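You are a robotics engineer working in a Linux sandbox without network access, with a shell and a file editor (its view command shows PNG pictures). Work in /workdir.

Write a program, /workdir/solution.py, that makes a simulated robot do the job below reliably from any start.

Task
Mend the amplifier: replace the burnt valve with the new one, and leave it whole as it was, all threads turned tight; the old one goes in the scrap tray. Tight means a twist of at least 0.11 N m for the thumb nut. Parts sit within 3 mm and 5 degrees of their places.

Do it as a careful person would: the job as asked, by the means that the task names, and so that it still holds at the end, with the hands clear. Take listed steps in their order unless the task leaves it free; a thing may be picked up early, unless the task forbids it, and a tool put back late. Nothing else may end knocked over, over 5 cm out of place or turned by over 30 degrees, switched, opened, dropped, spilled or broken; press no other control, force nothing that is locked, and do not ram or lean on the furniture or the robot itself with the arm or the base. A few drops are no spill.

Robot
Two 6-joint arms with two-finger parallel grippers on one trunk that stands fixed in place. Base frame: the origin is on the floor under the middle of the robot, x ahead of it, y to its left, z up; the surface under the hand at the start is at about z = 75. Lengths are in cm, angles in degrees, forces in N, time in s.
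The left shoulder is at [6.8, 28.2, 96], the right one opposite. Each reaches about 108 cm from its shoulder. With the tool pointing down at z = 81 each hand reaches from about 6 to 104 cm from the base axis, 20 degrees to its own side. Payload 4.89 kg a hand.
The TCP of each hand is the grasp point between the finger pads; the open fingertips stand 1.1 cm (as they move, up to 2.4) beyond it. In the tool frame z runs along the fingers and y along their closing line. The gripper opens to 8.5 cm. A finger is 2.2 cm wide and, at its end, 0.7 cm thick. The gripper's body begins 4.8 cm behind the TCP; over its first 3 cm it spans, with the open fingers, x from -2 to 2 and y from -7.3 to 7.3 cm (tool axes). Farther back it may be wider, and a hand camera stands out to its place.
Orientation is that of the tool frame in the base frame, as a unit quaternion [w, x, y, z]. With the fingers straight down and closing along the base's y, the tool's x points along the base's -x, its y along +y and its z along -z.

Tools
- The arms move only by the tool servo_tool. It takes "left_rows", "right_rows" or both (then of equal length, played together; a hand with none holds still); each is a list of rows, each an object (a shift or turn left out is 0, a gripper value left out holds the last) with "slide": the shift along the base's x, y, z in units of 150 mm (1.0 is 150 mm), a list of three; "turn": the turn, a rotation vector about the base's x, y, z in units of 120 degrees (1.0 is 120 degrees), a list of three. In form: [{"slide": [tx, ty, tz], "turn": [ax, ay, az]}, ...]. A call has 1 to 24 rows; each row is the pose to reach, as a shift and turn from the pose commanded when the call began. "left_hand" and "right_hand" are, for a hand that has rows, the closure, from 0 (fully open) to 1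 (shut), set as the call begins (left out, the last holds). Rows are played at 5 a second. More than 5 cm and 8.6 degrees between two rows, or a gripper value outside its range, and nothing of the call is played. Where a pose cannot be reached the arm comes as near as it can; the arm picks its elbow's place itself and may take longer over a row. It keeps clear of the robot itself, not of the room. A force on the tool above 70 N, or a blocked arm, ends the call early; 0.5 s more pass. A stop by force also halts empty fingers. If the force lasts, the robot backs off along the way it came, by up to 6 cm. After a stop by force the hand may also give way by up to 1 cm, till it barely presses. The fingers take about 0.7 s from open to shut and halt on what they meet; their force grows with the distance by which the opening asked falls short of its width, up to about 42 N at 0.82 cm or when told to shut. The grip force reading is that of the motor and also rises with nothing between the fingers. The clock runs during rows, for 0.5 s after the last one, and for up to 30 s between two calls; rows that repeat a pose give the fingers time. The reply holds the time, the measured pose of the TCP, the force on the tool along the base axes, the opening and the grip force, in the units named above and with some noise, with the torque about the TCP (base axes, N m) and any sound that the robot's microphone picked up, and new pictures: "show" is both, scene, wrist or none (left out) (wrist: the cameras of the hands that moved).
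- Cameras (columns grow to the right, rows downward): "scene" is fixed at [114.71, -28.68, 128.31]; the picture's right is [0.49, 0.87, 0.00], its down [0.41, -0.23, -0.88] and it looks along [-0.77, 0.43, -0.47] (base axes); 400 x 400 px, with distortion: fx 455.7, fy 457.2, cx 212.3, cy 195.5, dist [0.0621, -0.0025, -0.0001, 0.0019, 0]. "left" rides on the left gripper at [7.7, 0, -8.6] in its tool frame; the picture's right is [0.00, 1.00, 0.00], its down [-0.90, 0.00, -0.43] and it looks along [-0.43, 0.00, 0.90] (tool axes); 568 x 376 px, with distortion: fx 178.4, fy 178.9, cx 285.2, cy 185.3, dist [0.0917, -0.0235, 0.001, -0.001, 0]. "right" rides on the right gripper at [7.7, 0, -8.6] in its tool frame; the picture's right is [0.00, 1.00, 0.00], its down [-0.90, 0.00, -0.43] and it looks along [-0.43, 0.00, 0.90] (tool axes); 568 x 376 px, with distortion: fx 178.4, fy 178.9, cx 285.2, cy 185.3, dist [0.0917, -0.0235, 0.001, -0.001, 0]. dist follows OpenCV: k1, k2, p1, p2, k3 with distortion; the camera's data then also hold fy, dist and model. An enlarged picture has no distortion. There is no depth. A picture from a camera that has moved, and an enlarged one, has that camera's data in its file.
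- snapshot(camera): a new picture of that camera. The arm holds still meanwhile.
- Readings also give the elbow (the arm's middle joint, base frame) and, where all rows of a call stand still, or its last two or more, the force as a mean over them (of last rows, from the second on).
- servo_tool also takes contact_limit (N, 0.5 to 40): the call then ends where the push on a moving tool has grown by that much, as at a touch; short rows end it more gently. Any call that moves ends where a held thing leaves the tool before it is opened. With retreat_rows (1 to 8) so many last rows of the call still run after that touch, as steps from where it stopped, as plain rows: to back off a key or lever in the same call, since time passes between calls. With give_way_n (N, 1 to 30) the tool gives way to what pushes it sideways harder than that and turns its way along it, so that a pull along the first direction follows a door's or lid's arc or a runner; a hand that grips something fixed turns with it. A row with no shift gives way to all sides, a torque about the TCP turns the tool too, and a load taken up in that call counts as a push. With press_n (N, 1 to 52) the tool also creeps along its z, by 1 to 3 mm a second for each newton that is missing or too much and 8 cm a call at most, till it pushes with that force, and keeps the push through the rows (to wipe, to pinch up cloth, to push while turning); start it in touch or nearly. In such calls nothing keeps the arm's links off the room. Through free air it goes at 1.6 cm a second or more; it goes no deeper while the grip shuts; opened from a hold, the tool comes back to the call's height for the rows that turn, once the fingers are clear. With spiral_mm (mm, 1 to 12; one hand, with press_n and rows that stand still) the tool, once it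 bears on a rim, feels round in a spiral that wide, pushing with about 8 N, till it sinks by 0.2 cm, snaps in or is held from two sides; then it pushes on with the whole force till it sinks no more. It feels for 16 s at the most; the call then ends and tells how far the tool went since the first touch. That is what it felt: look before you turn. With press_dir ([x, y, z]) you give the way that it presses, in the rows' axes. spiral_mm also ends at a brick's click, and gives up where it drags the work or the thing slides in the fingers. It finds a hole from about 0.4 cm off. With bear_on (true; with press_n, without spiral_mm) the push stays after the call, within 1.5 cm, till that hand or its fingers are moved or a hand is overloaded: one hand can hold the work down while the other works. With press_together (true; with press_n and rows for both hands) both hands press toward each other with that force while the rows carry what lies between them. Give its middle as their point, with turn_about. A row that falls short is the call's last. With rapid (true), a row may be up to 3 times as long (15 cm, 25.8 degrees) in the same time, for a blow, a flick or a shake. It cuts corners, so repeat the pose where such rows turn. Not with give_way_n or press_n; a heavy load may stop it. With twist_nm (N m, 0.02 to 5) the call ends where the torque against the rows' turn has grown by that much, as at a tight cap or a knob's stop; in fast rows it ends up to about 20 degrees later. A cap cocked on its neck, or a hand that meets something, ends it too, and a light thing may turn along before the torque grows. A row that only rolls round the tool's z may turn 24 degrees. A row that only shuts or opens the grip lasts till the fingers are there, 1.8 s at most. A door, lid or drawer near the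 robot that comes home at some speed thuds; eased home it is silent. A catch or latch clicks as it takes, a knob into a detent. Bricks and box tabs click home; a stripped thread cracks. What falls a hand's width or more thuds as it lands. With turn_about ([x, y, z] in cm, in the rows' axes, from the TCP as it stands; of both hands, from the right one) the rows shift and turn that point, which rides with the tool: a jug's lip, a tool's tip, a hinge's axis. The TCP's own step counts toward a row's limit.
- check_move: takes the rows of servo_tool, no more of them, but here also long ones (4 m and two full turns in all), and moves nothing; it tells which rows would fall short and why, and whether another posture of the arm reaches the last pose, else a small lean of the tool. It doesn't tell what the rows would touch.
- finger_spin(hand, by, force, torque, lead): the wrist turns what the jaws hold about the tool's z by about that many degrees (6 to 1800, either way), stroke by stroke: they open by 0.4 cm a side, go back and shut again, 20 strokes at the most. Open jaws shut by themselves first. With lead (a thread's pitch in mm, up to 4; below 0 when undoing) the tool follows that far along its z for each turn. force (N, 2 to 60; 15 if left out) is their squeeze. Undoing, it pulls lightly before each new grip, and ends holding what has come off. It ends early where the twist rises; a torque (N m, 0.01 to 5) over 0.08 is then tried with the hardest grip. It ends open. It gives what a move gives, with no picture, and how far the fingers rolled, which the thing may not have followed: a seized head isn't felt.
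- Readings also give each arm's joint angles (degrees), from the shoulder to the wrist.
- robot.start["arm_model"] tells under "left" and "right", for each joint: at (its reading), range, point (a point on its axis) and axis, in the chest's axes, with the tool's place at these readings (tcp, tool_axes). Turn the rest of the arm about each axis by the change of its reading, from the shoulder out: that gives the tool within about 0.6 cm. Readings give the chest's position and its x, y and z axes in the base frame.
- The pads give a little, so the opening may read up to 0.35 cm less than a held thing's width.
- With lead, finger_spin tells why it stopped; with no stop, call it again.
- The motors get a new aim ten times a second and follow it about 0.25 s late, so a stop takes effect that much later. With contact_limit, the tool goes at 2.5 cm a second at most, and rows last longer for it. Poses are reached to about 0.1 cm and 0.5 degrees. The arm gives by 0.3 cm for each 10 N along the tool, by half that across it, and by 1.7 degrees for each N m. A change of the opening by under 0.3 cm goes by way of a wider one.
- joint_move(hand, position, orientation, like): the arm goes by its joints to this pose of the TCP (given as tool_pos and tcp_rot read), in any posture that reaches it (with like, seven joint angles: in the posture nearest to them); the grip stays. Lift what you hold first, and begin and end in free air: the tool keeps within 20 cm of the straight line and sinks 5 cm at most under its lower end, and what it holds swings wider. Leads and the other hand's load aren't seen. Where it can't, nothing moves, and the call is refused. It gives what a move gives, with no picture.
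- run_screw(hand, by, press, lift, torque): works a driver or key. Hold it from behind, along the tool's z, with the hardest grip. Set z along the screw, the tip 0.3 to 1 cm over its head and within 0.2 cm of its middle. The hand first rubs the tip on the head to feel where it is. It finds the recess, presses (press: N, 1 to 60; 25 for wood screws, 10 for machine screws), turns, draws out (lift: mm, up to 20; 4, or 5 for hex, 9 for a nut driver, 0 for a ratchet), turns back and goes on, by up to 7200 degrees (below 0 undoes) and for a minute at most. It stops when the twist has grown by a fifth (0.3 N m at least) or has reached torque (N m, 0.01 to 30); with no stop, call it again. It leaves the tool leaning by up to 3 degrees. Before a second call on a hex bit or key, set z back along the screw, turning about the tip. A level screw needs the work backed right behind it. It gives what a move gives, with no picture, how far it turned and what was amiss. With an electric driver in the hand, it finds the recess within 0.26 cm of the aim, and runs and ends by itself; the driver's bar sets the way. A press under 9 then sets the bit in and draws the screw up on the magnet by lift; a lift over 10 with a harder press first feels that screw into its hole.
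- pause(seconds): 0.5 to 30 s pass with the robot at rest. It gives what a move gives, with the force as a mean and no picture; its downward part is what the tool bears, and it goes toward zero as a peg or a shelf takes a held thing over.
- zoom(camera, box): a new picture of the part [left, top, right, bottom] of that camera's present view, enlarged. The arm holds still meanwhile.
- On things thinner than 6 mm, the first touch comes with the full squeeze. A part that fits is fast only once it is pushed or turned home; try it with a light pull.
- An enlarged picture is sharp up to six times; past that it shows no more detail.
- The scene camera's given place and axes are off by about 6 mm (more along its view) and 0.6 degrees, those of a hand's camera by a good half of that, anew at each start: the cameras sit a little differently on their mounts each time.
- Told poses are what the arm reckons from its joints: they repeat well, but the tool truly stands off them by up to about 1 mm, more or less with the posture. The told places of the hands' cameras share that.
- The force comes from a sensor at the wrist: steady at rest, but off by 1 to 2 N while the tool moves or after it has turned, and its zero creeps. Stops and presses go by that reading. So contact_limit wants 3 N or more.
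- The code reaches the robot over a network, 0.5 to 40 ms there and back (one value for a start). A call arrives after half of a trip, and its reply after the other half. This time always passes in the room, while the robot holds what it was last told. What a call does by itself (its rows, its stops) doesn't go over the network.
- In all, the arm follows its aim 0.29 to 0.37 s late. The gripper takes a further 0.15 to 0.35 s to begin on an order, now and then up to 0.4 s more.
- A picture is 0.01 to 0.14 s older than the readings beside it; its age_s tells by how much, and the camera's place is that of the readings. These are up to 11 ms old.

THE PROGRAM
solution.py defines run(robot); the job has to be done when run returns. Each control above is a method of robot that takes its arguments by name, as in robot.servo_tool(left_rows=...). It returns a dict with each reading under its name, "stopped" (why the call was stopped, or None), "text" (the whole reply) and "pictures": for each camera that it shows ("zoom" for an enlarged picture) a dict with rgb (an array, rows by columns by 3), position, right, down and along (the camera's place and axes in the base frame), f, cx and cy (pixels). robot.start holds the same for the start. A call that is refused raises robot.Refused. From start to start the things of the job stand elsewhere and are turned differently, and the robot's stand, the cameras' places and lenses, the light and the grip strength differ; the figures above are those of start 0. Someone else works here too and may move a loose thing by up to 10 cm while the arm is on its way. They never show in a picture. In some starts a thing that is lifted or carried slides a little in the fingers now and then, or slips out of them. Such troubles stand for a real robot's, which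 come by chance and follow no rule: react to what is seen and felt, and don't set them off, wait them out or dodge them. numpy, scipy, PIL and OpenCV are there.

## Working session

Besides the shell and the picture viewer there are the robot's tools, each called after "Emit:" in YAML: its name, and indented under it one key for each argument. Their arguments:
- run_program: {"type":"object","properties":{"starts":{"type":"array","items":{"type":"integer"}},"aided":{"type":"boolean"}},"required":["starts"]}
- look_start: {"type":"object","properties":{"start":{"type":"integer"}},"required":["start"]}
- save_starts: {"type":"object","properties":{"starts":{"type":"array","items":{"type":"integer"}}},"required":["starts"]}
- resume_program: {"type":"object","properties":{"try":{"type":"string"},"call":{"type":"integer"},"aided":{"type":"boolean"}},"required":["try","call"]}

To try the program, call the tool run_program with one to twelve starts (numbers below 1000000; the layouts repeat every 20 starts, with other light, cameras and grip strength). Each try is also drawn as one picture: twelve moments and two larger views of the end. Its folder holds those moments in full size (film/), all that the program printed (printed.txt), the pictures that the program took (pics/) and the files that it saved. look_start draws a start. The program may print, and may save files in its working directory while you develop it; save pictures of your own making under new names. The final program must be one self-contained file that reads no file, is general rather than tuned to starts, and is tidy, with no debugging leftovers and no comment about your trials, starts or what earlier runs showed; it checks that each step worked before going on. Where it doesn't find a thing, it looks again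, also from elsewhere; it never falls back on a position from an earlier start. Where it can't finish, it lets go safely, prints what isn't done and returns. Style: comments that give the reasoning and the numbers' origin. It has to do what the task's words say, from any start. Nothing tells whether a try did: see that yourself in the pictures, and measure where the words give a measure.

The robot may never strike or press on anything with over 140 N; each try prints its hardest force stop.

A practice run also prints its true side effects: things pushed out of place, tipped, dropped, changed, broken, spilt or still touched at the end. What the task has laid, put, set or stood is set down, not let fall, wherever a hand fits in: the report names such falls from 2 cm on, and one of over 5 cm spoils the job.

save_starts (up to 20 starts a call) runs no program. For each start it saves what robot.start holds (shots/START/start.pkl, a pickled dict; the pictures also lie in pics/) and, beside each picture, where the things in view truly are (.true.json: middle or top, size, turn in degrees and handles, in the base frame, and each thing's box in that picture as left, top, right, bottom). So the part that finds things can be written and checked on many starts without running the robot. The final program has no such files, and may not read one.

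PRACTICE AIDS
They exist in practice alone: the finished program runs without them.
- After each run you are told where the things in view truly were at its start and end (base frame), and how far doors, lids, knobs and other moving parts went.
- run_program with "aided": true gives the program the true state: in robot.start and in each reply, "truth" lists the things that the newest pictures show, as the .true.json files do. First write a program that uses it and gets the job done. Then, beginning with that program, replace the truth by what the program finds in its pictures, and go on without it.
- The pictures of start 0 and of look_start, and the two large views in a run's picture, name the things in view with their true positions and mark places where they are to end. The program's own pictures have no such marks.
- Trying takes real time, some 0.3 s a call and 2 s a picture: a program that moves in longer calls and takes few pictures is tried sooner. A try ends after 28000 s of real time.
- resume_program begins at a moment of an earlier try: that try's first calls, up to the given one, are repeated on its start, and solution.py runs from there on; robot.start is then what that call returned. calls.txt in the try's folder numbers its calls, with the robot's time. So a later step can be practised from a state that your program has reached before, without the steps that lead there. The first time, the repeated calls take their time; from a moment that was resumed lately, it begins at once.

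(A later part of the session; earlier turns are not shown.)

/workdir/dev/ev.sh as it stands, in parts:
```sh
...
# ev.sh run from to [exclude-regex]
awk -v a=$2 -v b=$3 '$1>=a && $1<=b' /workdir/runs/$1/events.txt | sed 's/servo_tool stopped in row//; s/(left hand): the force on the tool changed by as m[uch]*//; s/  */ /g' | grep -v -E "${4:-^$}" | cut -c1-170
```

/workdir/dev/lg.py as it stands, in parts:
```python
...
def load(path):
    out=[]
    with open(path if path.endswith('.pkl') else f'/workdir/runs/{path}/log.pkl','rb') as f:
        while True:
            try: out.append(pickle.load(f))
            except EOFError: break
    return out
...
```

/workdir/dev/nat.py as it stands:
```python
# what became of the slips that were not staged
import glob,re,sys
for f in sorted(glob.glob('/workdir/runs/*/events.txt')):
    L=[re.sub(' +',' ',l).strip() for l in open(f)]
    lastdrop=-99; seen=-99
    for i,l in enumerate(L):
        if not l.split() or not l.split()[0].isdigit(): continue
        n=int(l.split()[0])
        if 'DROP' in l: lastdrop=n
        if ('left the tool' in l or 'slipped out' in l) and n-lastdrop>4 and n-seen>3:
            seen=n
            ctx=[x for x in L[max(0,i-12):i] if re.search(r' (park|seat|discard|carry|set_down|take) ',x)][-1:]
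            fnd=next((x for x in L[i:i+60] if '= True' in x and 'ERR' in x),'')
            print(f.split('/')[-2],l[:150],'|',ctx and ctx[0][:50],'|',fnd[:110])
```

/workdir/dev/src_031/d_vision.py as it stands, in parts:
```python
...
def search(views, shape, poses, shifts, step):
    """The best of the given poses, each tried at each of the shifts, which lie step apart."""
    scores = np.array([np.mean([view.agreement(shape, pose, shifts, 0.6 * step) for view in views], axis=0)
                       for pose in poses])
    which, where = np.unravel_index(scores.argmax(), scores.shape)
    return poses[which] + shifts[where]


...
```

View /workdir/runs/031_start55/film.png

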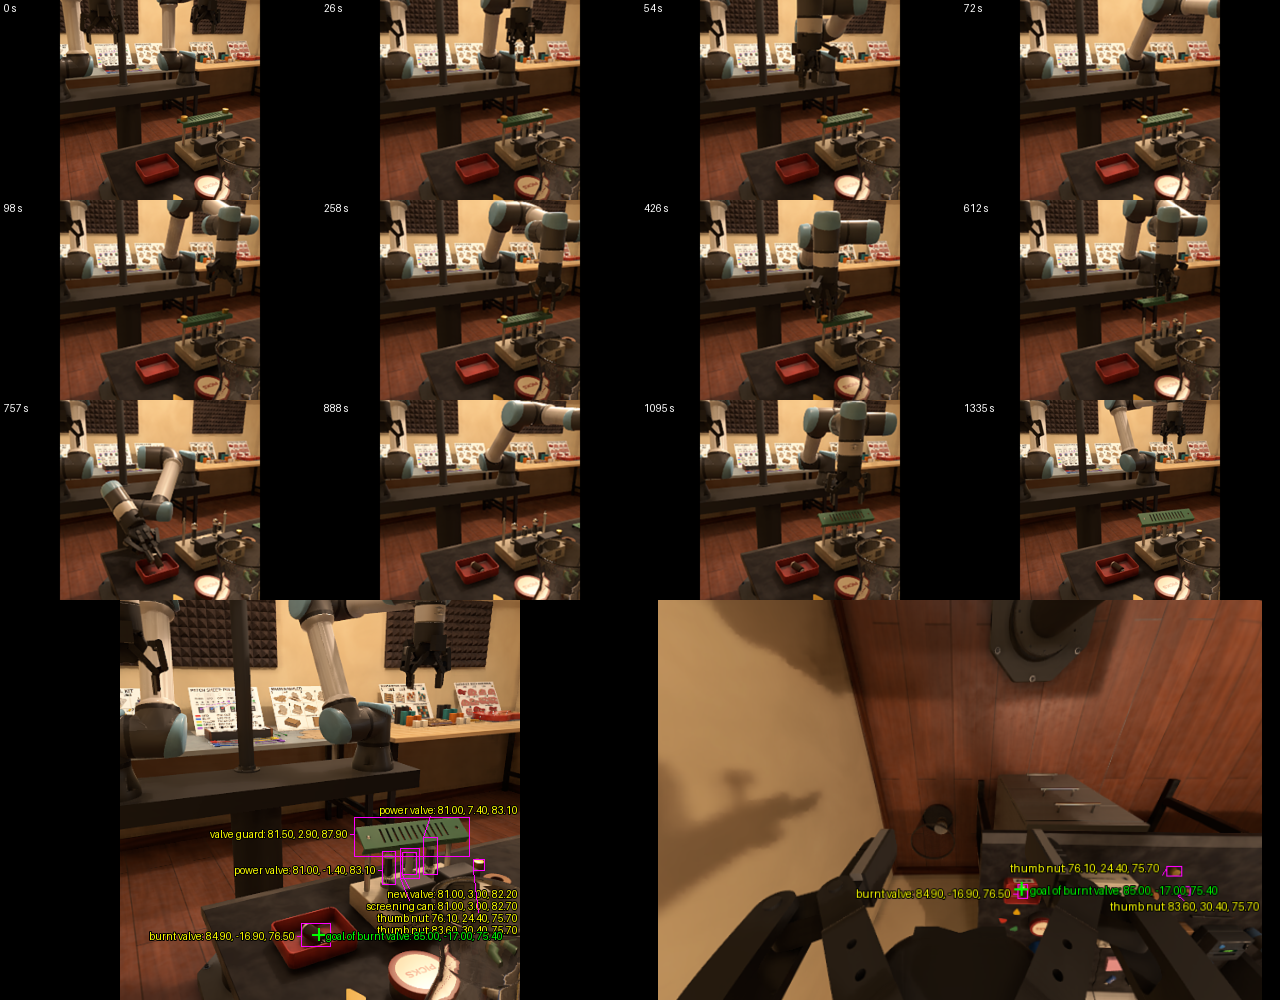

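```bash
cd /workdir; cat > dev/seatstat.py <<'EOF'
import glob,re,sys,numpy as np
for name in ('new valve','can'):
  print('==',name)
  for f in sorted(sum((glob.glob(f'/workdir/runs/{r}_*/events.txt') for r in sys.argv[1:]),[])):
    L=[re.sub(' +',' ',l).strip() for l in open(f)]
    for i,l in enumerate(L):
        if re.search(f' confirm {name}$',l):
            j=max(k for k in range(i) if '= held' in L[k])
            err=re.search(r'ERR .*(\[.*\]) tilt (\S+)',L[j])
            stops=[x for x in L[j:i] if ' ! ' in x]
            P=[np.array(eval(re.search(r'pos (\[.*?\])',x)[1])) for x in stops]
            T=[float(x.split()[1]) for x in stops]
            res=next(x for x in L[i:] if re.search('= (True|False)',x))
            print(f.split('/')[-2],err and err[1],'|',' '.join(f"{np.round(p-P[-1],2)}{'S' if 'snap' in x else ''}" for p,x in zip(P,stops)),f'{T[-1]-T[0]:.0f}s','|',re.sub('.*ERR [a-z ]*','',res))
EOF
python dev/seatstat.py 024 029 031; python - <<'EOF'
import pickle
def log(f):
    with open(f,'rb') as h:
        while True:
            try: yield pickle.load(h)
            except EOFError: return
for n,(name,st,kw,r) in enumerate(log('/workdir/runs/031_start51/log.pkl')):
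    if n in (231,232,267): print(n,{k:v for k,v in kw.items() if k!='left_rows'},[l for l in r['text'].split('\n') if not l.startswith(('right','chest'))])
EOF
```

```text
== new valve
024_start101 [0. 0.04 0.11] | [-0.04  0.03  0.56] [0. 0. 0.]S 4s | [0.02 0.04 0.13] tilt 0.0/0
024_start106 [ 0.05 -0.1 0.21] | [ 0.15 -0.02  0.66] [0. 0. 0.]S 12s | [ 0.05 -0.1 0.23] tilt 0.0/1
024_start37 [-0. -0.1 0.03] | [ 0.03 -0.02  0.65] [0. 0. 0.]S 4s | [ 0.01 -0.06 0.06] tilt 0.0/0
024_start38 [ 0.03 -0.14 0.1 ] | [0.22 0.1  0.74] [0. 0. 0.]S 13s | [ 0.06 -0.14 0.13] tilt 0.0/2
029_start40 [-0.01 -0.03 0.02] | [-0.04  0.09  0.54] [0. 0. 0.]S 12s | [-0.04 0.01 -0. ] tilt 0.0/2
029_start41 [-0.02 -0.04 0.02] | [-0.06 -0.1   0.51] [0. 0. 0.]S 10s | [-0.02 -0.08 0.02] tilt 0.0/3
029_start42 [-0.04 0.03 0.05] | [ 0.01 -0.03  0.58] [0. 0. 0.]S 4s | [-0.02 0.02 0.05] tilt 0.0/0
029_start43 [ 0.1 -0.06 0.14] | [0.05 0.05 0.63] [0. 0. 0.]S 12s | [ 0.01 -0. 0.06] tilt 0.0/2
029_start44 [0.06 0.03 0.01] | [0.12 0.15 0.59] [0. 0. 0.]S 11s | [ 0.07 0.05 -0.06] tilt 0.0/2
029_start45 [ 0.08 -0.15 -0.09] | [ 0.31 -0.09  0.53] [0. 0. 0.]S 7s | [0.02 0.01 0.11] tilt 3.9/4
029_start46 [0.05 0.05 0.13] | [0.35 0.13 0.53] [0. 0. 0.]S 9s | [0.05 0.05 0.09] tilt 0.0/3
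029_start47 [-0.07 -0.16 0.03] | [0.03 0.03 0.57] [0. 0. 0.]S 4s | [-0.03 -0.12 0.05] tilt 0.0/0
029_start48 [ 0.06 -0.11 -0.12] | [-0.28  0.09  0.57] [0. 0. 0.]S 9s | [-0.03 -0.03 0.08] tilt 0.0/3
029_start49 [ 0.02 -0.04 0.14] | [ 0.03 -0.26  0.61] [0. 0. 0.]S 10s | [ 0.01 -0.02 0.07] tilt 0.0/2
029_start50 [-0.05 -0.08 -0.03] | [0.06 0.01 0.58] [0. 0. 0.]S 12s | [-0.06 -0.01 0.05] tilt 0.0/1
029_start51 [ 0.03 -0.04 0.08] | [0.24 0.28 0.63] [0. 0. 0.]S 10s | [-0.01 -0.01 0.1 ] tilt 4.7/5
031_start51 [0.08 0.03 0.18] | [0.3  0.33 0.64] [0. 0. 0.]S 11s | [-0.02 -0.05 0.1 ] tilt 5.6/6
031_start51 [-0. 0.01 0.16] | [0.   0.16 0.56] [0. 0. 0.]S 9s | [-0.01 0.01 0.1 ] tilt 4.1/4
031_start52 [0.02 0.05 0.01] | [-0.05  0.05  0.68] [0. 0. 0.]S 11s | [-0.04 0.01 -0.03] tilt 0.0/1
031_start53 [-0.06 0.02 0.1 ] | [ 0.28 -0.01  0.58] [0. 0. 0.]S 8s | [-0.02 0.04 0.07] tilt 0.0/3
031_start54 [-0.08 0.07 0.08] | [ 0.08 -0.23  0.88] [ 0.09 -0.26  0.64] [0. 0. 0.]S 17s | [-0.07 -0.11 0.05] tilt 0.0/4
031_start55 [0.04 0.02 0.11] | [-0.02  0.01  0.56] [0. 0. 0.]S 4s | [0.05 0.02 0.1 ] tilt 0.0/1
031_start56 [-0.09 -0.14 -0.04] | [0.27 0.16 0.66] [0. 0. 0.]S 11s | [-0.01 0.02 0.01] tilt 0.0/3
031_start57 [-0.05 -0.03 -0. ] | [-0.04 -0.02  0.54] [0. 0. 0.]S 4s | [-0.04 -0.05 -0.04] tilt 0.0/1
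031_start58 [ 0.04 -0.06 -0.11] | [ 0.02 -0.03  0.76] [0. 0. 0.]S 4s | [ 0.01 -0.07 -0.04] tilt 0.0/0
031_start59 [0.02 0.06 0.09] | [-0.01  0.02  0.54] [0. 0. 0.]S 3s | [ 0. -0.01 0.02] tilt 0.0/0
031_start60 [ 0.02 -0.09 0.01] | [-0.03 -0.04  0.54] [0. 0. 0.]S 4s | [ 0.02 -0.07 0.02] tilt 0.0/1
031_start65 [ 0.07 -0.11 -0.03] | [0.07 0.01 0.64] [0. 0. 0.]S 12s | [0. 0.01 0.01] tilt 0.0/1
031_start66 [-0.06 0.03 0.01] | [ 0.   -0.22  0.58] [0. 0. 0.]S 10s | [-0.1 -0.1 -0.1] tilt 0.0/3
== can
024_start106 [-0. -0.17 0.12] | [0.12 0.03 0.83] [0. 0. 0.]S 4s | [ 0.01 -0.09 0.21] tilt 0.0/0
024_start37 [-0.03 -0.06 0.04] | [0. 0. 0.]S 0s | [-0. -0.08 0.08] tilt 0.0/0
024_start38 [ 0.02 -0.1 0.04] | [ 0.04 -0.03  0.79] [0. 0. 0.]S 4s | [ 0. -0.14 0.07] tilt 0.0/0
029_start40 [-0.04 -0.05 0.01] | [0.06 0.04 0.8 ] [0. 0. 0.]S 3s | [-0.02 -0.05 0.04] tilt 0.0/0
029_start41 [ 0.03 -0.07 -0. ] | [0. 0. 0.]S 0s | [-0.02 -0.03 0.03] tilt 0.0/0
029_start42 [-0.02 0.04 -0.05] | [0. 0. 0.]S 0s | [-0.03 0.02 -0.05] tilt 0.0/0
029_start43 [ 0.04 -0.06 0. ] | [ 0.13 -0.03  0.81] [0. 0. 0.]S 4s | [ 0.01 -0.05 0.04] tilt 0.0/0
029_start44 [ 0.04 0.03 -0.03] | [0. 0. 0.]S 0s | [-0. -0.01 -0.06] tilt 0.0/0
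029_start45 [ 0.14 -0.12 0.02] | [0.04 0.   0.8 ] [0. 0. 0.]S 2s | [ 0.06 -0. 0.08] tilt 0.0/0
029_start46 [ 0.05 -0.04 0.06] | [0. 0. 0.]S 0s | [ 0.01 -0.02 0.05] tilt 0.0/0
029_start47 [-0.01 -0.17 -0.04] | [0. 0. 0.]S 0s | [-0.02 -0.11 0.07] tilt 0.0/0
029_start48 [-0.02 -0.13 0. ] | [0.02 0.12 0.81] [0. 0. 0.]S 4s | [-0.01 -0. 0.1 ] tilt 0.0/0
029_start49 [ 0.04 -0.01 0.02] | [-0.03 -0.13  0.78] [0. 0. 0.]S 4s | [ 0.02 -0.08 0.03] tilt 0.0/0
029_start50 [-0.01 -0.12 -0.06] | [0. 0. 0.]S 0s | [-0.03 -0.01 0.01] tilt 0.0/0
029_start51 [ 0.01 -0.06 -0.01] | [0. 0. 0.]S 0s | [ 0.01 -0.02 0.07] tilt 0.0/0
031_start51 [ 0.07 -0.01 0.04] | [0. 0. 0.]S 0s | [ 0.01 -0.03 0.05] tilt 0.0/0
031_start52 [ 0.04 0.1 -0.03] | [0. 0. 0.]S 0s | [-0.04 0.03 -0.02] tilt 0.0/0
031_start53 [ 0.01 -0.02 0.03] | [0. 0. 0.]S 0s | [-0.06 -0.04 -0.01] tilt 0.0/0
031_start54 [-0.04 0.06 -0.07] | [0. 0. 0.]S 0s | [-0.04 0.04 -0.03] tilt 0.0/0
031_start55 [0.07 0.01 0.13] | [0. 0. 0.]S 0s | [0.06 0.03 0.13] tilt 0.0/0
031_start56 [-0.08 0.11 0.01] | [-0.05 -0.07  0.8 ] [0. 0. 0.]S 2s | [-0.07 -0.05 0.06] tilt 0.0/0
031_start57 [-0.04 -0. -0.06] | [0. 0. 0.]S 0s | [-0.08 -0.05 -0.01] tilt 0.0/0
031_start58 [ 0.02 -0.09 -0.09] | [0. 0. 0.]S 0s | [-0. -0.06 -0.11] tilt 0.0/0
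031_start59 [0.05 0.04 0.07] | [-0.04  0.03  0.73] [0. 0. 0.]S 2s | [0.01 0. 0.03] tilt 0.0/0
031_start60 [-0.03 -0.01 -0.02] | [ 0.04 -0.07  0.81] [0. 0. 0.]S 4s | [-0.03 -0.06 0.04] tilt 0.0/0
031_start65 [ 0.1 -0.06 -0.07] | [0. 0. 0.]S 0s | [ 0.03 -0. 0.02] tilt 0.0/0
031_start66 [-0.09 -0.05 -0.12] | [0. 0. 0.]S 0s | [-0.08 -0.04 -0.09] tilt 0.0/0
231 {'contact_limit': 4} ['clock: 794.4', 'left_tool_pos: [76.04, 12.98, 85.31]', 'left_tcp_rot: [0.001, 0.708, 0.706, 0.001]', 'left_wrist_force: [0.0, 0.2, -0.7]', 'left_ft_torque: [-0.05, -0.01, 0.0]', 'left_width: 2.08', 'left_gripper_force: 23.4', 'left_joint angles: [12.3, 43.7, 0.0, 72.5, 116.3, 90.1, -77.8]', 'left_elbow: [34.51, 35.0, 126.71]', "left joints allow a turn about the tool's z of: [90.0, -250.0]", "stopped in row 5 (left hand): the force on the tool changed by as much as was asked; the commanded pose now lies on the row's line, as far along as the tool got"]
232 {'press_n': 18, 'spiral_mm': 4} ['clock: 805.0', 'left_tool_pos: [75.74, 12.65, 84.67]', 'left_tcp_rot: [0.013, 0.713, 0.7, 0.026]', 'left_wrist_force: [-0.1, 1.1, 0.8]', 'left_mean force: [-0.45, 0.93, 7.52]', 'left_ft_torque: [-0.17, -0.08, 0.01]', 'left_width: 2.05', 'left_gripper_force: 22.5', 'left_joint angles: [13.2, 43.0, 0.0, 75.5, 121.3, 91.7, -77.9]', 'left_elbow: [34.09, 34.71, 127.1]', "left joints allow a turn about the tool's z of: [90.0, -250.0]", 'the left tool went since the first touch: [-0.29, -0.33, -0.56]', 'heard: snap', 'stopped in row 2 (left hand): it sank and bears again, or is held from two sides; the commanded pose is now the measured one']
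267 {'press_n': 18, 'spiral_mm': 4} ['clock: 859.4', 'left_tool_pos: [76.2, 12.91, 84.68]', 'left_tcp_rot: [0.013, 0.711, 0.702, -0.045]', 'left_wrist_force: [-0.5, 0.1, 1.4]', 'left_mean force: [0.76, 0.85, 7.62]', 'left_ft_torque: [-0.06, -0.05, 0.01]', 'left_width: 2.05', 'left_gripper_force: 20.9', 'left_joint angles: [10.7, 44.6, 0.0, 71.4, 114.3, 84.9, -80.1]', 'left_elbow: [35.21, 35.8, 126.33]', "left joints allow a turn about the tool's z of: [90.0, -250.0]", 'the left tool went since the first touch: [-0.01, -0.14, -0.48]', 'heard: snap', 'stopped in row 2 (left hand): it sank and bears again, or is held from two sides; the commanded pose is now the measured one']
```

```bash
cd /workdir; show(){ L=$(grep -n "$2" runs/031_start$1/events.txt | head -1 | cut -d: -f1); echo "== $1"; tail -n +$((L-$3)) runs/031_start$1/events.txt | head -$4 | sed 's/servo_tool stopped in row//; s/(left hand): the force on the tool changed by as m[uch]*//; s/  */ /g' | cut -c1-170; }; show 56 RAISED 8 32; show 53 "RAISED" 4 60; python dev/nat.py | grep -E "^0(29|31)" | cut -c1-260
```

```text
== 56
 115 571.0 take guard
 115 571.0 best guard 
 115 571.0 = [75.94 2.96 88.92 y90.0 t180.0]
 118 578.9 glance guard
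 119 578.9 fit [75.91 2.94 86.52 y0.0 t0.0] 0.77
 119 578.9 = [75.91 2.94 86.52 y0.0 t0.0] ERR guard [-0.09 -0.06 0.07] tilt 0.0/0
 121 582.2 glance guard
 122 582.2 fit [75.90 4.10 86.52 y-0.1 t0.0] 0.68
 122 582.2 glance RAISED the guard is not where it was
 122 582.2 take RAISED the guard is not where it was
 122 582.2 withdraw 
 124 584.9 inspect amplifier [75.94 2.96 75.02 y0.0 t0.0]
 133 595.9 fit [75.93 2.98 75.02 y0.0 t0.6] 0.58
 133 595.9 fit [75.93 2.98 75.02 y0.0 t0.6] 0.58
 133 595.9 fit [75.91 2.97 75.03 y0.0 t0.0] 0.57
 133 595.9 = True [75.91 2.97 75.02 y0.0 t0.0] ERR amplifier [-0.09 -0.03 0.07] tilt 0.0/0
 133 595.9 take guard
 133 595.9 find guard
 141 607.8 scan 8.7s [75.91 2.97 86.52 y0.0 t0.0] [75.91 3.17 86.52 y0.0 t0.0] [74.91 7.97 86.82 y10.0 t0.0]
 141 607.8 inspect guard [75.91 2.97 86.52 y0.0 t0.0]
 149 625.8 fit [75.94 2.96 86.54 y-0.0 t0.4] 0.73
 149 625.8 fit [75.94 2.96 86.54 y-0.0 t0.4] 0.73
 149 625.8 fit [75.94 2.96 86.54 y-0.1 t0.0] 0.73
 149 625.8 = True [75.94 2.96 86.54 y-0.1 t0.0] ERR guard [-0.06 -0.04 0.09] tilt 0.0/0
 149 625.8 best guard 
 149 625.8 = [75.94 2.96 88.94 y-90.1 t180.0]
 151 631.4 glance guard
 152 631.4 fit [75.93 2.98 86.54 y-0.1 t0.0] 0.72
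 152 631.4 = [75.93 2.98 86.54 y-0.1 t0.0] ERR guard [-0.07 -0.02 0.09] tilt 0.0/0
 154 634.6 glance guard
 155 634.6 fit [75.94 1.83 86.54 y-0.0 t0.0] 0.65
 155 634.6 = [75.94 1.83 86.54 y-0.0 t0.0] ERR guard [-0.06 -1.17 0.09] tilt 0.0/0
== 53
 82 307.6 best left nut 
 82 307.6 = [60.96 32.95 77.57 y-30.0 t179.6]
 82 307.6 carry [60.96 32.95 77.57 y-30.0 t179.6]
 86 322.6 ! 2 (left hand): the held thing left the tool; the comman [] pos [60.99, 32.94, 79.26] F [-0.4, 0.6, 0.4] T 0.03 w 0.0
 86 322.6 carry RAISED the left nut slipped out of the fingers
 86 322.6 park RAISED the left nut slipped out of the fingers
 86 322.6 withdraw 
 88 326.0 take left nut
 88 326.0 find left nut
 96 336.1 scan 0.1s [57.08 34.76 74.97 y0.0 t0.0]
 96 336.1 inspect left nut [57.08 34.76 74.97 y0.0 t0.0]
 104 345.5 fit [57.19 34.73 74.67 y-3.3 t4.7] 0.27
 104 345.5 fit [56.59 35.27 75.07 y-10.0 t1.0] 0.86
 104 345.5 fit [56.60 35.26 75.05 y-10.0 t0.0] 0.85
 104 345.5 = True [56.60 35.26 75.05 y-10.0 t0.0] ERR left nut [-0.1 -0.04 0.09] tilt 0.0/0
 104 345.5 best left nut 
 104 345.5 = [56.60 35.26 77.65 y-10.0 t180.0]
 108 356.3 glance left nut
 109 356.3 fit [55.87 35.67 75.05 y-10.0 t0.0] 0.07
 109 356.3 glance RAISED the left nut is not where it was
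 109 356.3 take RAISED the left nut is not where it was
 109 356.3 withdraw 
 111 359.8 take left nut
 111 359.8 find left nut
 120 370.7 scan 0.0s 
 120 370.7 scan 0.0s 
 120 370.7 survey 
 144 404.7 scan 0.4s [62.75 38.67 74.97 y0.0 t0.0] [63.05 38.67 74.97 y0.0 t0.0] [63.05 38.84 76.04 y144.0 t90.0] [63.54 38.72 76.04 y132.0 t90.0]
 144 404.7 inspect left nut [62.75 38.67 74.97 y0.0 t0.0]
 152 415.0 fit [62.81 38.63 75.05 y10.4 t1.0] 0.85
 152 415.0 fit [62.81 38.63 75.04 y-10.3 t1.1] 0.84
 152 415.0 fit [62.83 38.64 75.06 y10.4 t0.0] 0.86
 152 415.0 = True [62.83 38.64 75.06 y10.4 t0.0] ERR left nut [-0.07 -0.06 0.1 ] tilt 0.0/0
 152 415.0 best left nut 
 152 415.0 = [62.83 38.64 77.66 y-19.6 t180.0]
 156 428.9 glance left nut
 157 428.9 fit [62.85 38.66 75.06 y10.4 t0.0] 0.69
 157 428.9 = [62.85 38.66 75.06 y10.4 t0.0] ERR left nut [-0.05 -0.04 0.1 ] tilt 0.0/0
 159 431.9 glance left nut
 160 431.9 fit [62.85 38.67 75.06 y10.4 t0.0] 0.73
 160 431.9 = [62.85 38.67 75.06 y10.4 t0.0] ERR left nut [-0.05 -0.03 0.1 ] tilt 0.0/0
 163 436.1 check_hold 
 164 436.1 fit [0.04 -0.02 2.72 y-30.1 t179.8] 0.69
 164 436.1 = held [0.04 -0.02 2.72 y-30.1 t179.8] slant -0.1 ERR left nut [-0.1 -0.05 -0.04] tilt 0.1/0
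 164 436.1 park left nut
 164 436.1 best left nut 
 164 436.1 = [60.91 29.97 77.69 y-15.0 t179.9]
 164 436.1 carry [60.91 29.97 77.69 y-15.0 t179.9]
 166 442.6 set_down [60.91 29.97 77.69 y-15.0 t179.9]
 169 448.1 ! 13 [] pos [60.95, 29.99, 77.63] F [-0.2, 0.3, 0.0] T 0.0 w 2.2
 171 451.8 STEP 2
 171 451.8 take right nut
 171 451.8 best right nut 
 171 451.8 = [65.93 4.47 90.57 y89.9 t180.0]
 174 460.3 glance right nut
 175 460.3 fit [66.00 4.48 87.97 y-0.1 t0.0] 0.64
 175 460.3 = [66.00 4.48 87.97 y-0.1 t0.0] ERR right nut [ 0. -0.02 0.01] tilt 0.0/0
 177 463.2 glance right nut
 178 463.2 fit [65.93 4.47 87.97 y-0.1 t0.0] 0.66
 178 463.2 = [65.93 4.47 87.97 y-0.1 t0.0] ERR right nut [-0.07 -0.03 0.01] tilt 0.0/0
031_start52 344 1010.8 ! servo_tool stopped in row 3 (left hand): the held thing left the tool; the comman [] pos [57.39, 17.72, 83.18] F [-0.4, 1.1, -0.3] T -0.0 | 341 1002.2 carry [60.92 11.64 90.64 y-45.1 t179.6] | 364 1035.2 = True [59.26 18.53 76.03 y-41.
031_start53 86 322.6 ! servo_tool stopped in row 2 (left hand): the held thing left the tool; the comman [] pos [60.99, 32.94, 79.26] F [-0.4, 0.6, 0.4] T 0.03 w  | 82 307.6 carry [60.96 32.95 77.57 y-30.0 t179.6] | 104 345.5 = True [56.60 35.26 75.05 y-10.0 t
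031_start54 346 1056.7 ! servo_tool stopped in row 3 (left hand): the held thing left the tool; the comman [] pos [62.38, 27.61, 88.49] F [0.6, -0.2, -0.3] T -0.0 | 342 1045.8 carry [65.92 21.52 90.63 y-30.1 t178.7] | 390 1116.3 = True [65.18 33.63 76.42 y-173
031_start55 303 983.0 carry RAISED the guard slipped out of the fingers | 299 953.3 carry [81.11 3.03 89.02 y89.6 t179.7] | 317 1000.2 = True [81.04 3.05 75.10 y-0.1 t0.0] ERR amplifier [0.04 0.05 0.15] tilt 0.0/0
031_start58 444 1341.7 take RAISED the right nut slipped out of the fingers | 434 1326.0 take right nut | 464 1367.0 = True [64.57 -13.11 74.86 y8.4 t0.0] ERR right nut [-0.03 -0.11 -0.1 ] tilt 0.0/0
```

```bash
cd /workdir && ls && cat mk.sh && wc -l src/*.py && cat src/g_job.py
```

```text
dev
mk.sh
pics
runs
shots
solution.py
src
start0
view
#!/bin/sh
# mk.sh: with tracing (and an experiment file, if given); mk.sh final: the program alone
cd /workdir
if [ "$1" = final ]; then cat src/*.py > solution.py; else cat src/*.py dev/trace.py $1 > solution.py; fi
python -c "import solution" && wc -l solution.py
  102 src/a_geom.py
   71 src/b_shapes.py
   99 src/c_things.py
  251 src/d_vision.py
  190 src/e_arm.py
  305 src/f_stock.py
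  469 src/g_job.py
 1487 total


# ---------------------------------------------------------------- handling

ROOM = 1.4      # the jaws open this much wider than a part
SQUEEZE = 0.8   # and shut this much narrower, which gives about their full force
TOUCH = 5       # what a touch counts for in a risk; a near miss counts for up to 1
STEEPEST = 60   # the hand's largest lean, camera up: there its wrist just clears the bench
PITCH = 0.08    # of the studs: a nut rises by 0.5 cm in the six and a quarter turns that free it
TIGHT = 0.11    # N m, as the task asks
# Where guard or nut stands on a stud's end, it is tried at these shifts; they fit within about 0.12 cm.
FEEL_ROUND = [np.zeros(3), *ring(0.13, 6), *ring(0.27, 10)]


def slant_of(R):
    """The lean at which the hand holds a part upright that is turned by R in the tool frame."""
    return math.degrees(math.atan2(R[0, 2], -R[2, 2]))


def resting_lean(slant):
    """The lean at which such a part is set down: upright, or else as few quarter turns from it as can be."""
    return next(lean for lean in slant + np.array([0, -90, 90, -180, 180]) if -35 < lean < STEEPEST + 3)


class Job(Workplace):
    def __init__(self, robot):
        super().__init__(robot)
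        self.bumps = []          # poses at which the hand met something unforeseen
        self.setbacks = 0        # in the present step

    def risk(self, hand, part, shut=False):
        """How much of the hand, and of the camera's line of sight, would touch something on its way down
        to this pose, or come within 1 cm of it. Downward 0.2 cm is room enough, since that way is felt."""
        skin = hand_skin(0 if shut else 2 * part.radius + ROOM)
        points = hand(np.concatenate([skin, np.linspace(self.arm.camera.t, Z, 12)]))
        # Near the end of the arm's reach that way is not upright.
        up = self.arm.within_reach(hand.at_height(self.clear_height())).t - hand.t
        way = np.concatenate([points + height * up / up[2] for height in (0, 0.8, 4, 8)])
        # What lies under a thing cannot be reached from above either.
        gaps = [thing.gap(np.maximum(way, (-np.inf, -np.inf, thing.pose.t[2]))) for thing in self.standing(but=part)]
        gaps = np.clip(np.min([*gaps, way[:, 2] - self.bench], axis=0), 0, 1).reshape(4, -1)
        risk = TOUCH * np.sum(gaps.min(0) < 0.05) + np.sum((1 - gaps[1:].min(0)) ** 2)
        # The clutter's outline is rough, so it counts for less.
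        risk += 0.1 * np.sum(np.maximum(0, 1 - self.clutter.query(points, distance_upper_bound=1)[0]) ** 2)
        return risk + 20 * sum(span(hand.t, bump.t) < 0.4 and angle(hand.R[:, 0], bump.R[:, 0]) < 10
                               for bump in self.bumps)

    def best(self, part, options, shut=False):
        """Each option is what speaks against it, a pose of the hand, and poses that are to follow.
        Gives the clearest that the arm reaches."""
        least, chosen = math.inf, None
        for cost, *hands in sorted(options, key=lambda option: option[0]):
            if cost >= least:
                break
            if all(map(self.arm.reaches, hands)):
                cost += sum(self.risk(hand, part, shut) for hand in hands)
                least, chosen = min((least, chosen), (cost, hands[0]), key=lambda pair: pair[0])
        if not chosen:
            raise Failure(f'the arm does not reach where the {part.name} needs it')
        return chosen

    def descend(self, goal):
        if self.arm.feel(goal):
            self.bumps.append(goal)
            raise Setback('the hand met something on its way down')

    def usual(self, part, pose, hand):
        """The usual grip shuts from front to back, so that the fingers pass between the power valves.
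        A nut that is to be screwed on needs most of the wrist's range for its first turn."""
        if part in self.nuts and not part.fitted:
            return self.arm.posture(hand)[1] > 140
        return angle(hand.R[:, 0], self.arm.sign * pose.R[:, 1]) < 7

    def grip(self, part, pose, R, slide=0.0):
        """The hand, turned by R, with its jaws round the part and their tips just over what it rests on."""
        height, beyond = part.hold
        hand = Pose(pose(height * Z) + slide * unit(level(R[:, 0])) - beyond * R[:, 2], R)
        tips = hand(hand_parts(2 * part.radius)[0, 0])[:, 2].min()
        return hand + max(0, part.middle(pose)[2] - part.depth(pose.R) + 0.2 - tips) * Z

    def grips(self, part):
        """The ways to take the part: the jaws shut across its axis, and the hand may lean or slide aside
        to keep clear. Each time that the part would have to be set down again speaks against a grip."""
        pose, point = part.pose, part.pose(part.hold[0] * Z)
        leans, slides = range(-30, 31, 15), (0, 0.5, -0.5, 2, -2, 4, -4, 8.8, -8.8)
        if self.at_home(part):
            leans = slides = [0]
        if not part.round:
            turns = [pose.R @ hand_at(point, yaw).R for yaw in (-90, 90)]
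        else:
            yaws = heading(pose.R[:, 2]) + np.array([0, 180]) if fallen(pose) else pose.yaw + np.arange(0, 360, 15)
            turns = [hand_at(point, yaw, lean).R for yaw in yaws for lean in leans]
        for R in turns:
            slant = slant_of(R.T @ pose.R)
            stops = (abs(slant) > 6) + abs(slant - resting_lean(slant)) / 90
            for slide in slides:
                if part.gap(point + (slide + 0.5 * np.sign(slide)) * unit(level(R[:, 0]))[None]) == 0:
                    hand = self.grip(part, pose, R, slide)
                    # A wrist near the middle of its range breaks ties.
                    habit = 0.3 * (not self.usual(part, pose, hand)) + abs(self.arm.posture(hand)[1]) / 1000
                    yield 2 * stops + math.sqrt(2 * abs(slide)) + habit, hand

    def draw_out(self, part):
        """Shut fingertips bear lightly on the part and draw it toward more room."""
        def room(way):
            points = np.concatenate([part.pose(part.points) + share * way + Z for share in (0.3, 0.6, 1)])
            gaps = [self.clutter.query(points)[0], *(thing.gap(points) for thing in self.standing(but=part))]
            return np.sqrt(np.clip(np.min(gaps, axis=0), 0, 6)).mean()
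        way = max(ring(4.5, 16), key=room)
        tip = part.middle() + part.depth(part.pose.R) * Z
        hands = [hand_at(tip, yaw, lean) @ Pose(-fingertip(0) * Z) for yaw in range(0, 360, 15) for lean in (0, 15)]
        hand = self.best(part, [(hand.R[2, 2], hand, hand + way) for hand in hands], shut=True)
        self.travel(hand, 0)
        self.descend(hand + Z)
        self.arm.feel(hand - 0.5 * Z, pace=0.1)
        self.arm.wipe(way, 5)
        part.pose, part.lost = part.pose + way, True

    def make_room(self, part):
        """A taller loose part beside it is cleared away; failing that, the part itself has to move."""
        for other in self.standing(but=part):
            if other.home and not other.fitted and other.height > part.height and other.gap(part.pose.t[None]) < 5:
                return self.persist(self.clear_away, other)
        self.draw_out(part)

    def reach_for(self, part):
        """Ends with the open jaws round the part. It is looked at from just above and again from
        there, since it may be moved while the hand is on its way."""
        arm, hand = self.arm, self.best(part, self.grips(part))
        if self.risk(hand, part) > TOUCH and not self.at_home(part):
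            self.make_room(part)
            raise Setback(f'the jaws had no room round the {part.name}')
        grip = part.pose.inverse() @ hand
        above = (part.middle()[2] + part.depth(part.pose.R) + 3.6 - hand.t[2]) * Z
        self.bumps.append(hand)      # should anything fail, the next try takes another grip
        self.travel(hand, 2 * part.radius + ROOM)
        self.descend(hand + above)
        self.glance(part)
        arm.move(part.pose @ grip + above)
        self.descend(part.pose @ grip)
        self.glance(part)
        self.descend(part.pose @ grip)
        self.bumps.pop()

    def take(self, part):
        """Ends with the part in the fingers, a little over where it was."""
        arm = self.arm
        if part.lost:
            part.fitted = False
            self.find(part)
        self.reach_for(part)
        if part in self.nuts and self.at_home(part):
            self.unscrew(part)
        else:
            arm.jaws(2 * part.radius - SQUEEZE)
        if abs(arm.opening - 2 * part.radius) > 0.4:
            part.lost = True
            raise Setback(f'the jaws did not shut on the {part.name}')
        held = arm.pose.inverse() @ part.pose
        # The jaws have centred the part between them.
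        arm.load, arm.held, part.fitted = part, held - held(part.hold[0] * Z)[1] * Y, False
        # The valve leaves its socket at 10 N, the other parts with less.
        if arm.feel(arm.aim + 1.5 * Z, force=20):
            self.release()
            part.lost = True
            raise Setback(f'the {part.name} is stuck')

    def check_hold(self):
        """Sees how the load sits in the fingers. The camera looks along the plane in which it can slide
        and so judges that plane poorly; a slide straight down is believed if it explains the picture."""
        arm, part = self.arm, self.arm.load
        if abs(self.slant()) > 20:
            return     # the camera may look along it; besides, such a load is only set down by feel
        views = [arm.look(part.middle(arm.pose @ arm.held), part.extent + 1.5, past_load=False)]
        hand, was = arm.pose, arm.pose @ arm.held
        pose = search(views, part.shape, [was], lattice(1.2, 0.03, [hand.R[:, 2]]), 0.05)
        arm.held, simple = fit(views, part.shape, hand.inverse() @ pose, (HELD / 10, 0.05, 0.3, HELD, HELD, HELD), hand)
        if simple < 0.6:
            pose = search(views, part.shape, turned(part, was, [hand.R[:, 1]], 20),
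                          lattice(1.2, 0.06, hand.R.T[[0, 2]]), 0.06)
            held, agreement = fit(views, part.shape, hand.inverse() @ pose, (0.2, 0.05, 0.2, HELD, 2, HELD), hand)
            if agreement > simple + 0.1:
                arm.held = held

    def slant(self):
        return slant_of(self.arm.held.R)

    def fetch(self, part):
        """Ends with the part held upright and by its middle. One that has fallen over is stood up on the
        bench first, a quarter turn at a time."""
        for _ in range(5):
            if not self.arm.load:
                self.take(part)
            self.check_hold()
            if abs(self.slant()) < 6 and abs(self.arm.held(part.hold[0] * Z)[0]) < 1:
                return
            self.park(part)
        raise Setback(f'the {part.name} would not stand up')

    def set_down(self, hand):
        """Lowers the load until it bears on what is under it, which should be about here, and lets go."""
        arm = self.arm
        arm.move(hand.at_height(arm.aim.t[2]))
        if arm.feel(hand + 0.9 * Z) or not arm.feel(hand - 1.2 * Z, pace=0.1):
            self.bumps.append(hand)
            raise Setback(f'the {arm.load.name} did not come down where it should')
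        self.release()
        self.rise()

    def release(self):
        part = self.arm.let_go()
        self.arm.jaws(2 * part.radius + ROOM)

    def lowered(self, spots, merits, lean):
        """The hand's best pose with its load resting on one of the spots. A hand that leans far keeps its
        wrist on the robot's side, where the bench ends. A part that is laid needs room for the grip that
        will stand it up, with the camera down at its top end."""
        arm, part, options = self.arm, self.arm.load, []
        if part.round:
            yaws = range(135, 226, 15) if lean > 35 else range(0, 360, 15)
            turns = [hand_at(Z, yaw, lean).R @ arm.held.R for yaw in yaws]
        else:
            turns = [self.amplifier.pose.R]
        for pose in map(part.resting, turns):
            hands = [pose @ arm.held.inverse()]
            if fallen(pose) and part is not self.burnt:
                hands.append(self.grip(part, pose, hand_at(Z, heading(pose.R[:, 2]) + 180, STEEPEST - 90).R))
            swing = angle(hands[0].R[:, 0], arm.aim.R[:, 0])
            options += [(swing / 200 - merit, *(hand + spot for hand in hands)) for spot, merit in zip(spots, merits)]
        return self.best(part, options)

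    def park(self, part):
        """Sets the load down on the bench where there is most room, upright if the grip allows it."""
        arm, spots = self.arm, self.work_area(1.5)
        outline = np.linspace(-1, 1, 7)[:, None] * self.amplifier.pose.R[:, 1] * (part.half_length - part.radius)
        points = (spots[:, None] + outline).reshape(-1, 3)
        # The fifth nearest point of the clutter, since a stain on the mat may have left a few.
        gaps = [self.clutter.query(points, [5])[0][:, 0], self.inside(points)]
        gaps += [thing.gap(points) for thing in self.standing()]
        gaps += [np.linalg.norm(points - level(bump.t, self.bench), axis=1) for bump in self.bumps]
        room = np.min(gaps, axis=0).reshape(len(spots), -1).min(1) - part.radius
        # Best is a place near the part's home and well within reach. The way past the amplifier is
        # to stay free, and only a nut may go to the narrow side.
        spare = np.array([arm.posture(hand_at(spot))[0] for spot in spots])
        aside = arm.sign * (spots - self.amplifier.pose.t)[:, 1]
        in_the_way = (abs(aside) if part in self.nuts else aside) < 15
        far = np.linalg.norm(spots - self.amplifier.pose(level(part.home.t)), axis=1)
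        merits = np.minimum(room, 6) + np.minimum(spare, 10) / 3 - 3 * in_the_way - 0.08 * far
        hand = self.lowered(spots[room > 1], merits[room > 1], resting_lean(self.slant()))
        self.carry(hand)
        self.set_down(hand)
        part.pose = hand @ arm.held

    def clear_away(self, part):
        self.fetch(part)
        self.park(part)

    def discard(self, part):
        """Lays the valve in the tray: leaning far over, its foot is set down and the rest follows.
        Should it slip and fall in, it is laid there anew, unless the fingers cannot get at it."""
        if self.setbacks > 2 and not self.arm.load and self.in_tray(part):
            return
        self.look_again(self.tray)
        arm, tray = self.arm, self.tray
        if not arm.load:
            self.take(part)
        self.check_hold()
        hand = self.lowered([tray.pose(0.4 * Z)], [0], min((self.slant() - 45) % 180 - 45, STEEPEST - 3))
        self.carry(hand)
        arm.move(hand.at_height(max(arm.aim.t[2], hand.t[2] + 4)))
        was = tray.pose.t
        self.glance(tray)
        self.set_down(hand + (tray.pose.t - was))
        part.lost = True
        if not self.in_tray(part):
            raise Setback(f'the {part.name} is not in the tray')

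    def in_tray(self, part):
        if part.lost:
            self.find(part)
        return np.all(abs(self.tray.pose.inverse()(part.middle())) < (5.2, 3.95, 3.5))

    # ---- putting together

    def hand_home(self, part):
        """The hand's pose with the part at its home, turned as it was; before it is taken, in the usual grip."""
        arm, home = self.arm, self.amplifier.pose @ part.home
        held = arm.held if arm.load else hand_at(sum(part.hold) * Z, -90 * arm.sign).inverse()
        hands = [home @ Pose(R=turn(yaw * Z)) @ held.inverse() for yaw in range(0, 360, 15 if part.round else 360)]
        return self.best(part, [(10 * (not self.usual(part, home, hand)), hand) for hand in hands])

    def line_up(self, part):
        """A fresh look at where the part has to go: a nut's stud, or the two posts."""
        amplifier, hand = self.amplifier, self.hand_home(part)
        if part in self.nuts:
            self.place_amplifier(amplifier.pose + self.sight(STUD, level(part.home.t, 13.5), hand, 2 * X))
        else:
            aside = 6, 6 * np.sign(hand.R[:, 1] @ (hand.t - self.arm.shoulder)), 0
            left, right = (self.sight(POST, way * STUD_AT + 12.5 * Z, hand, aside) for way in (1, -1))
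            swing = math.degrees((right - left) @ amplifier.pose.R[:, 0] / (2 * STUD_AT[1]))
            self.place_amplifier(amplifier.pose.nudged(np.r_[(left + right) / 2, swing * Z]))

    def seat(self, part, rim, shifts, has_taken):
        """Brings the part to its home and lowers it. If it is off, it stops on a rim that much higher."""
        arm = self.arm
        self.line_up(part)
        self.fetch(part)
        home = self.hand_home(part) @ arm.held
        self.carry(home @ arm.held.inverse())
        self.check_hold()
        hand, arm.heard = home @ arm.held.inverse(), ''
        for shift in shifts:
            over = hand + shift + (rim + 0.4) * Z
            arm.move(over.at_height(max(arm.aim.t[2], over.t[2])))
            if arm.feel(over) and arm.pose.t[2] > over.t[2] + 0.6:
                break
            arm.move(over.at_height(arm.aim.t[2]), within=0.04)
            arm.feel(hand + shift - 0.6 * Z, pace=0.1)
            if has_taken(arm.pose.t[2] - hand.t[2]):
                return self.release()
            arm.feel(arm.aim.at_height(over.t[2]), force=15)
        self.amplifier.lost = True
        raise Setback(f'the {part.name} did not go home')

    def confirm(self, part):
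        """Checks that the part sits at its home as closely as the task asks. It was felt to go there,
        so a fainter sight of it will do."""
        home = self.amplifier.pose @ part.home
        self.rise()
        part.lost = True
        if not self.inspect(part, home, doubt=0.7):
            raise Setback(f'the {part.name} is not seen at its place')
        if np.linalg.norm(part.pose.t - home.t) > 0.3 or part.pose.tilt > 5:
            raise Setback(f'the {part.name} does not sit right')
        part.fitted = True

    def plug_in(self, part, rim, force):
        """Valve and can are fast once they are heard to snap in."""
        def snaps(_):
            if 'snap' not in self.arm.heard:
                self.arm.press(force)
            return 'snap' in self.arm.heard
        self.seat(part, rim, FEEL_ROUND[:1], snaps)
        self.confirm(part)

    def put_guard_on(self):
        """The studs' ends stand 1.2 over its plate; it is on when it has sunk by half of that."""
        self.seat(self.guard, 1.2, FEEL_ROUND, lambda high: high < 0.6)
        self.confirm(self.guard)

    # ---- threads; a call of finger_spin lasts for a good two turns

    def unscrew(self, nut):
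        """Three calls do it unless the pads slip. The hand rises by the lead even then, so it is
        set back each time to a height that suits the nut anywhere on its thread."""
        arm, start = self.arm, self.arm.aim
        for _ in range(8):
            arm.spin(by=-1800, force=60, lead=-10 * PITCH)
            if 'come off' in arm.stopped:
                nut.pose += (arm.pose.t[2] - start.t[2]) * Z
                return
            arm.move(Pose(start.t + 3 * PITCH * Z, arm.aim.R), within=0.06)
        nut.lost = True
        raise Setback(f'the {nut.name} does not come off')

    def start_thread(self, high):
        """Turns the nut on about its own axis; it has taken if it then withstands a light pull. Its foot
        stands 0.45 high where it has slipped over the stud's end, and 0.8 where it has not."""
        arm = self.arm
        if high > 0.9:
            return False
        axis = ((arm.pose @ arm.held).t - arm.pose.t).tolist()
        arm.roll(-300, sink=0.05 + PITCH, turn_about=axis)
        if arm.feel(arm.aim + 0.6 * Z, pace=0.1):
            return True
        arm.roll(300, turn_about=axis)
        return False

    def tighten(self, nut):
        """Runs the nut down and pulls it up with the hardest grip. Gives the twist that it has borne."""
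        arm = self.arm
        hand = hand_at(self.amplifier.pose(nut.home.t) + sum(nut.hold) * Z)
        hand = hand_at(hand.t, -arm.posture(hand)[1])
        for _ in range(5):
            arm.move(hand + 3 * PITCH * Z, within=0.06)
            arm.spin(by=1800, force=15, torque=1.5 * TIGHT, lead=10 * PITCH)
            if arm.stopped:
                break
        arm.move(hand, within=0.06)
        zero, twists = arm.twist, [0]
        arm.jaws(0)
        # The torque reads well only at rest, hence the small steps. The pads ride over the nut's
        # twelve faces and bite once on each, with 0.2 to 0.35 N m; the steps cover two faces.
        while max(twists) < 2 * TIGHT and len(twists) < 25:
            arm.roll(-2.5)
            twists.append(arm.twist - zero)
        arm.jaws(2 * nut.radius + ROOM)
        # The zero creeps as the wrist turns.
        return max(twists) - max(0, arm.twist - zero)

    def screw_on(self, nut):
        self.seat(nut, 0.85, FEEL_ROUND, self.start_thread)
        twist = self.tighten(nut)
        if twist < 1.2 * TIGHT:     # with room for the reading's noise of 0.01
            raise Setback(f'the {nut.name} does not come tight')
        self.confirm(nut)
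        print(f'The {nut.name} has borne a twist of {twist:.2f} N m.')

    # ---- the whole

    def withdraw(self):
        """After a setback: straight up, with the load if it comes along freely."""
        arm = self.arm
        if arm.load and arm.feel(arm.aim + Z, force=15):
            arm.let_go().lost = True
        if not arm.load:
            arm.jaws(min(arm.opening + 1, 8.5))
        self.rise()

    def persist(self, step, *arguments):
        for self.setbacks in range(10):
            try:
                if self.setbacks:
                    self.withdraw()
                if self.amplifier.lost:
                    self.look_again(self.amplifier)
                return step(*arguments)
            except Setback as setback:
                print(f'{setback}; trying again')
        raise Failure('too many setbacks')

    def give_up(self):
        """Puts down what is held, on a free place or else on whatever is under it, and clears the hand."""
        arm = self.arm
        try:
            self.withdraw()
            if arm.load:
                self.park(arm.load)
        except (Setback, Failure):
            if arm.load:
                arm.feel(arm.aim.at_height(self.bench))
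                self.release()
        self.retire(arm)

    def steps(self):
        """Rims: the socket stands 0.5 over the seated valve's foot, its skirt 0.8 over the can's.
        Forces: the valve snaps in at 12 N and the can at 4."""
        return [('find the things', self.take_stock),
                *((f'take off the {part.name}', self.clear_away, part) for part in (*self.nuts, self.guard, self.can)),
                ('lay the burnt valve in the tray', self.discard, self.burnt),
                ('plug in the new valve', self.plug_in, self.valve, 0.5, 18),
                ('put the can back', self.plug_in, self.can, 0.8, 8),
                ('put the guard back', self.put_guard_on),
                *((f'screw the {nut.name} tight', self.screw_on, nut) for nut in self.nuts),
                ('take the hand away', lambda: self.retire(self.arm))]


def run(robot):
    job = Job(robot)
    steps = job.steps()
    try:
        while steps:
            job.persist(*steps[0][1:])
            steps.pop(0)
        print('The amplifier is mended.')
    except (Failure, robot.Refused) as failure:
        print(f'Stopped: {failure}. Not done: {"; ".join(step[0] for step in steps)}.')
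        with contextlib.suppress(Setback, robot.Refused):
            job.give_up()
```

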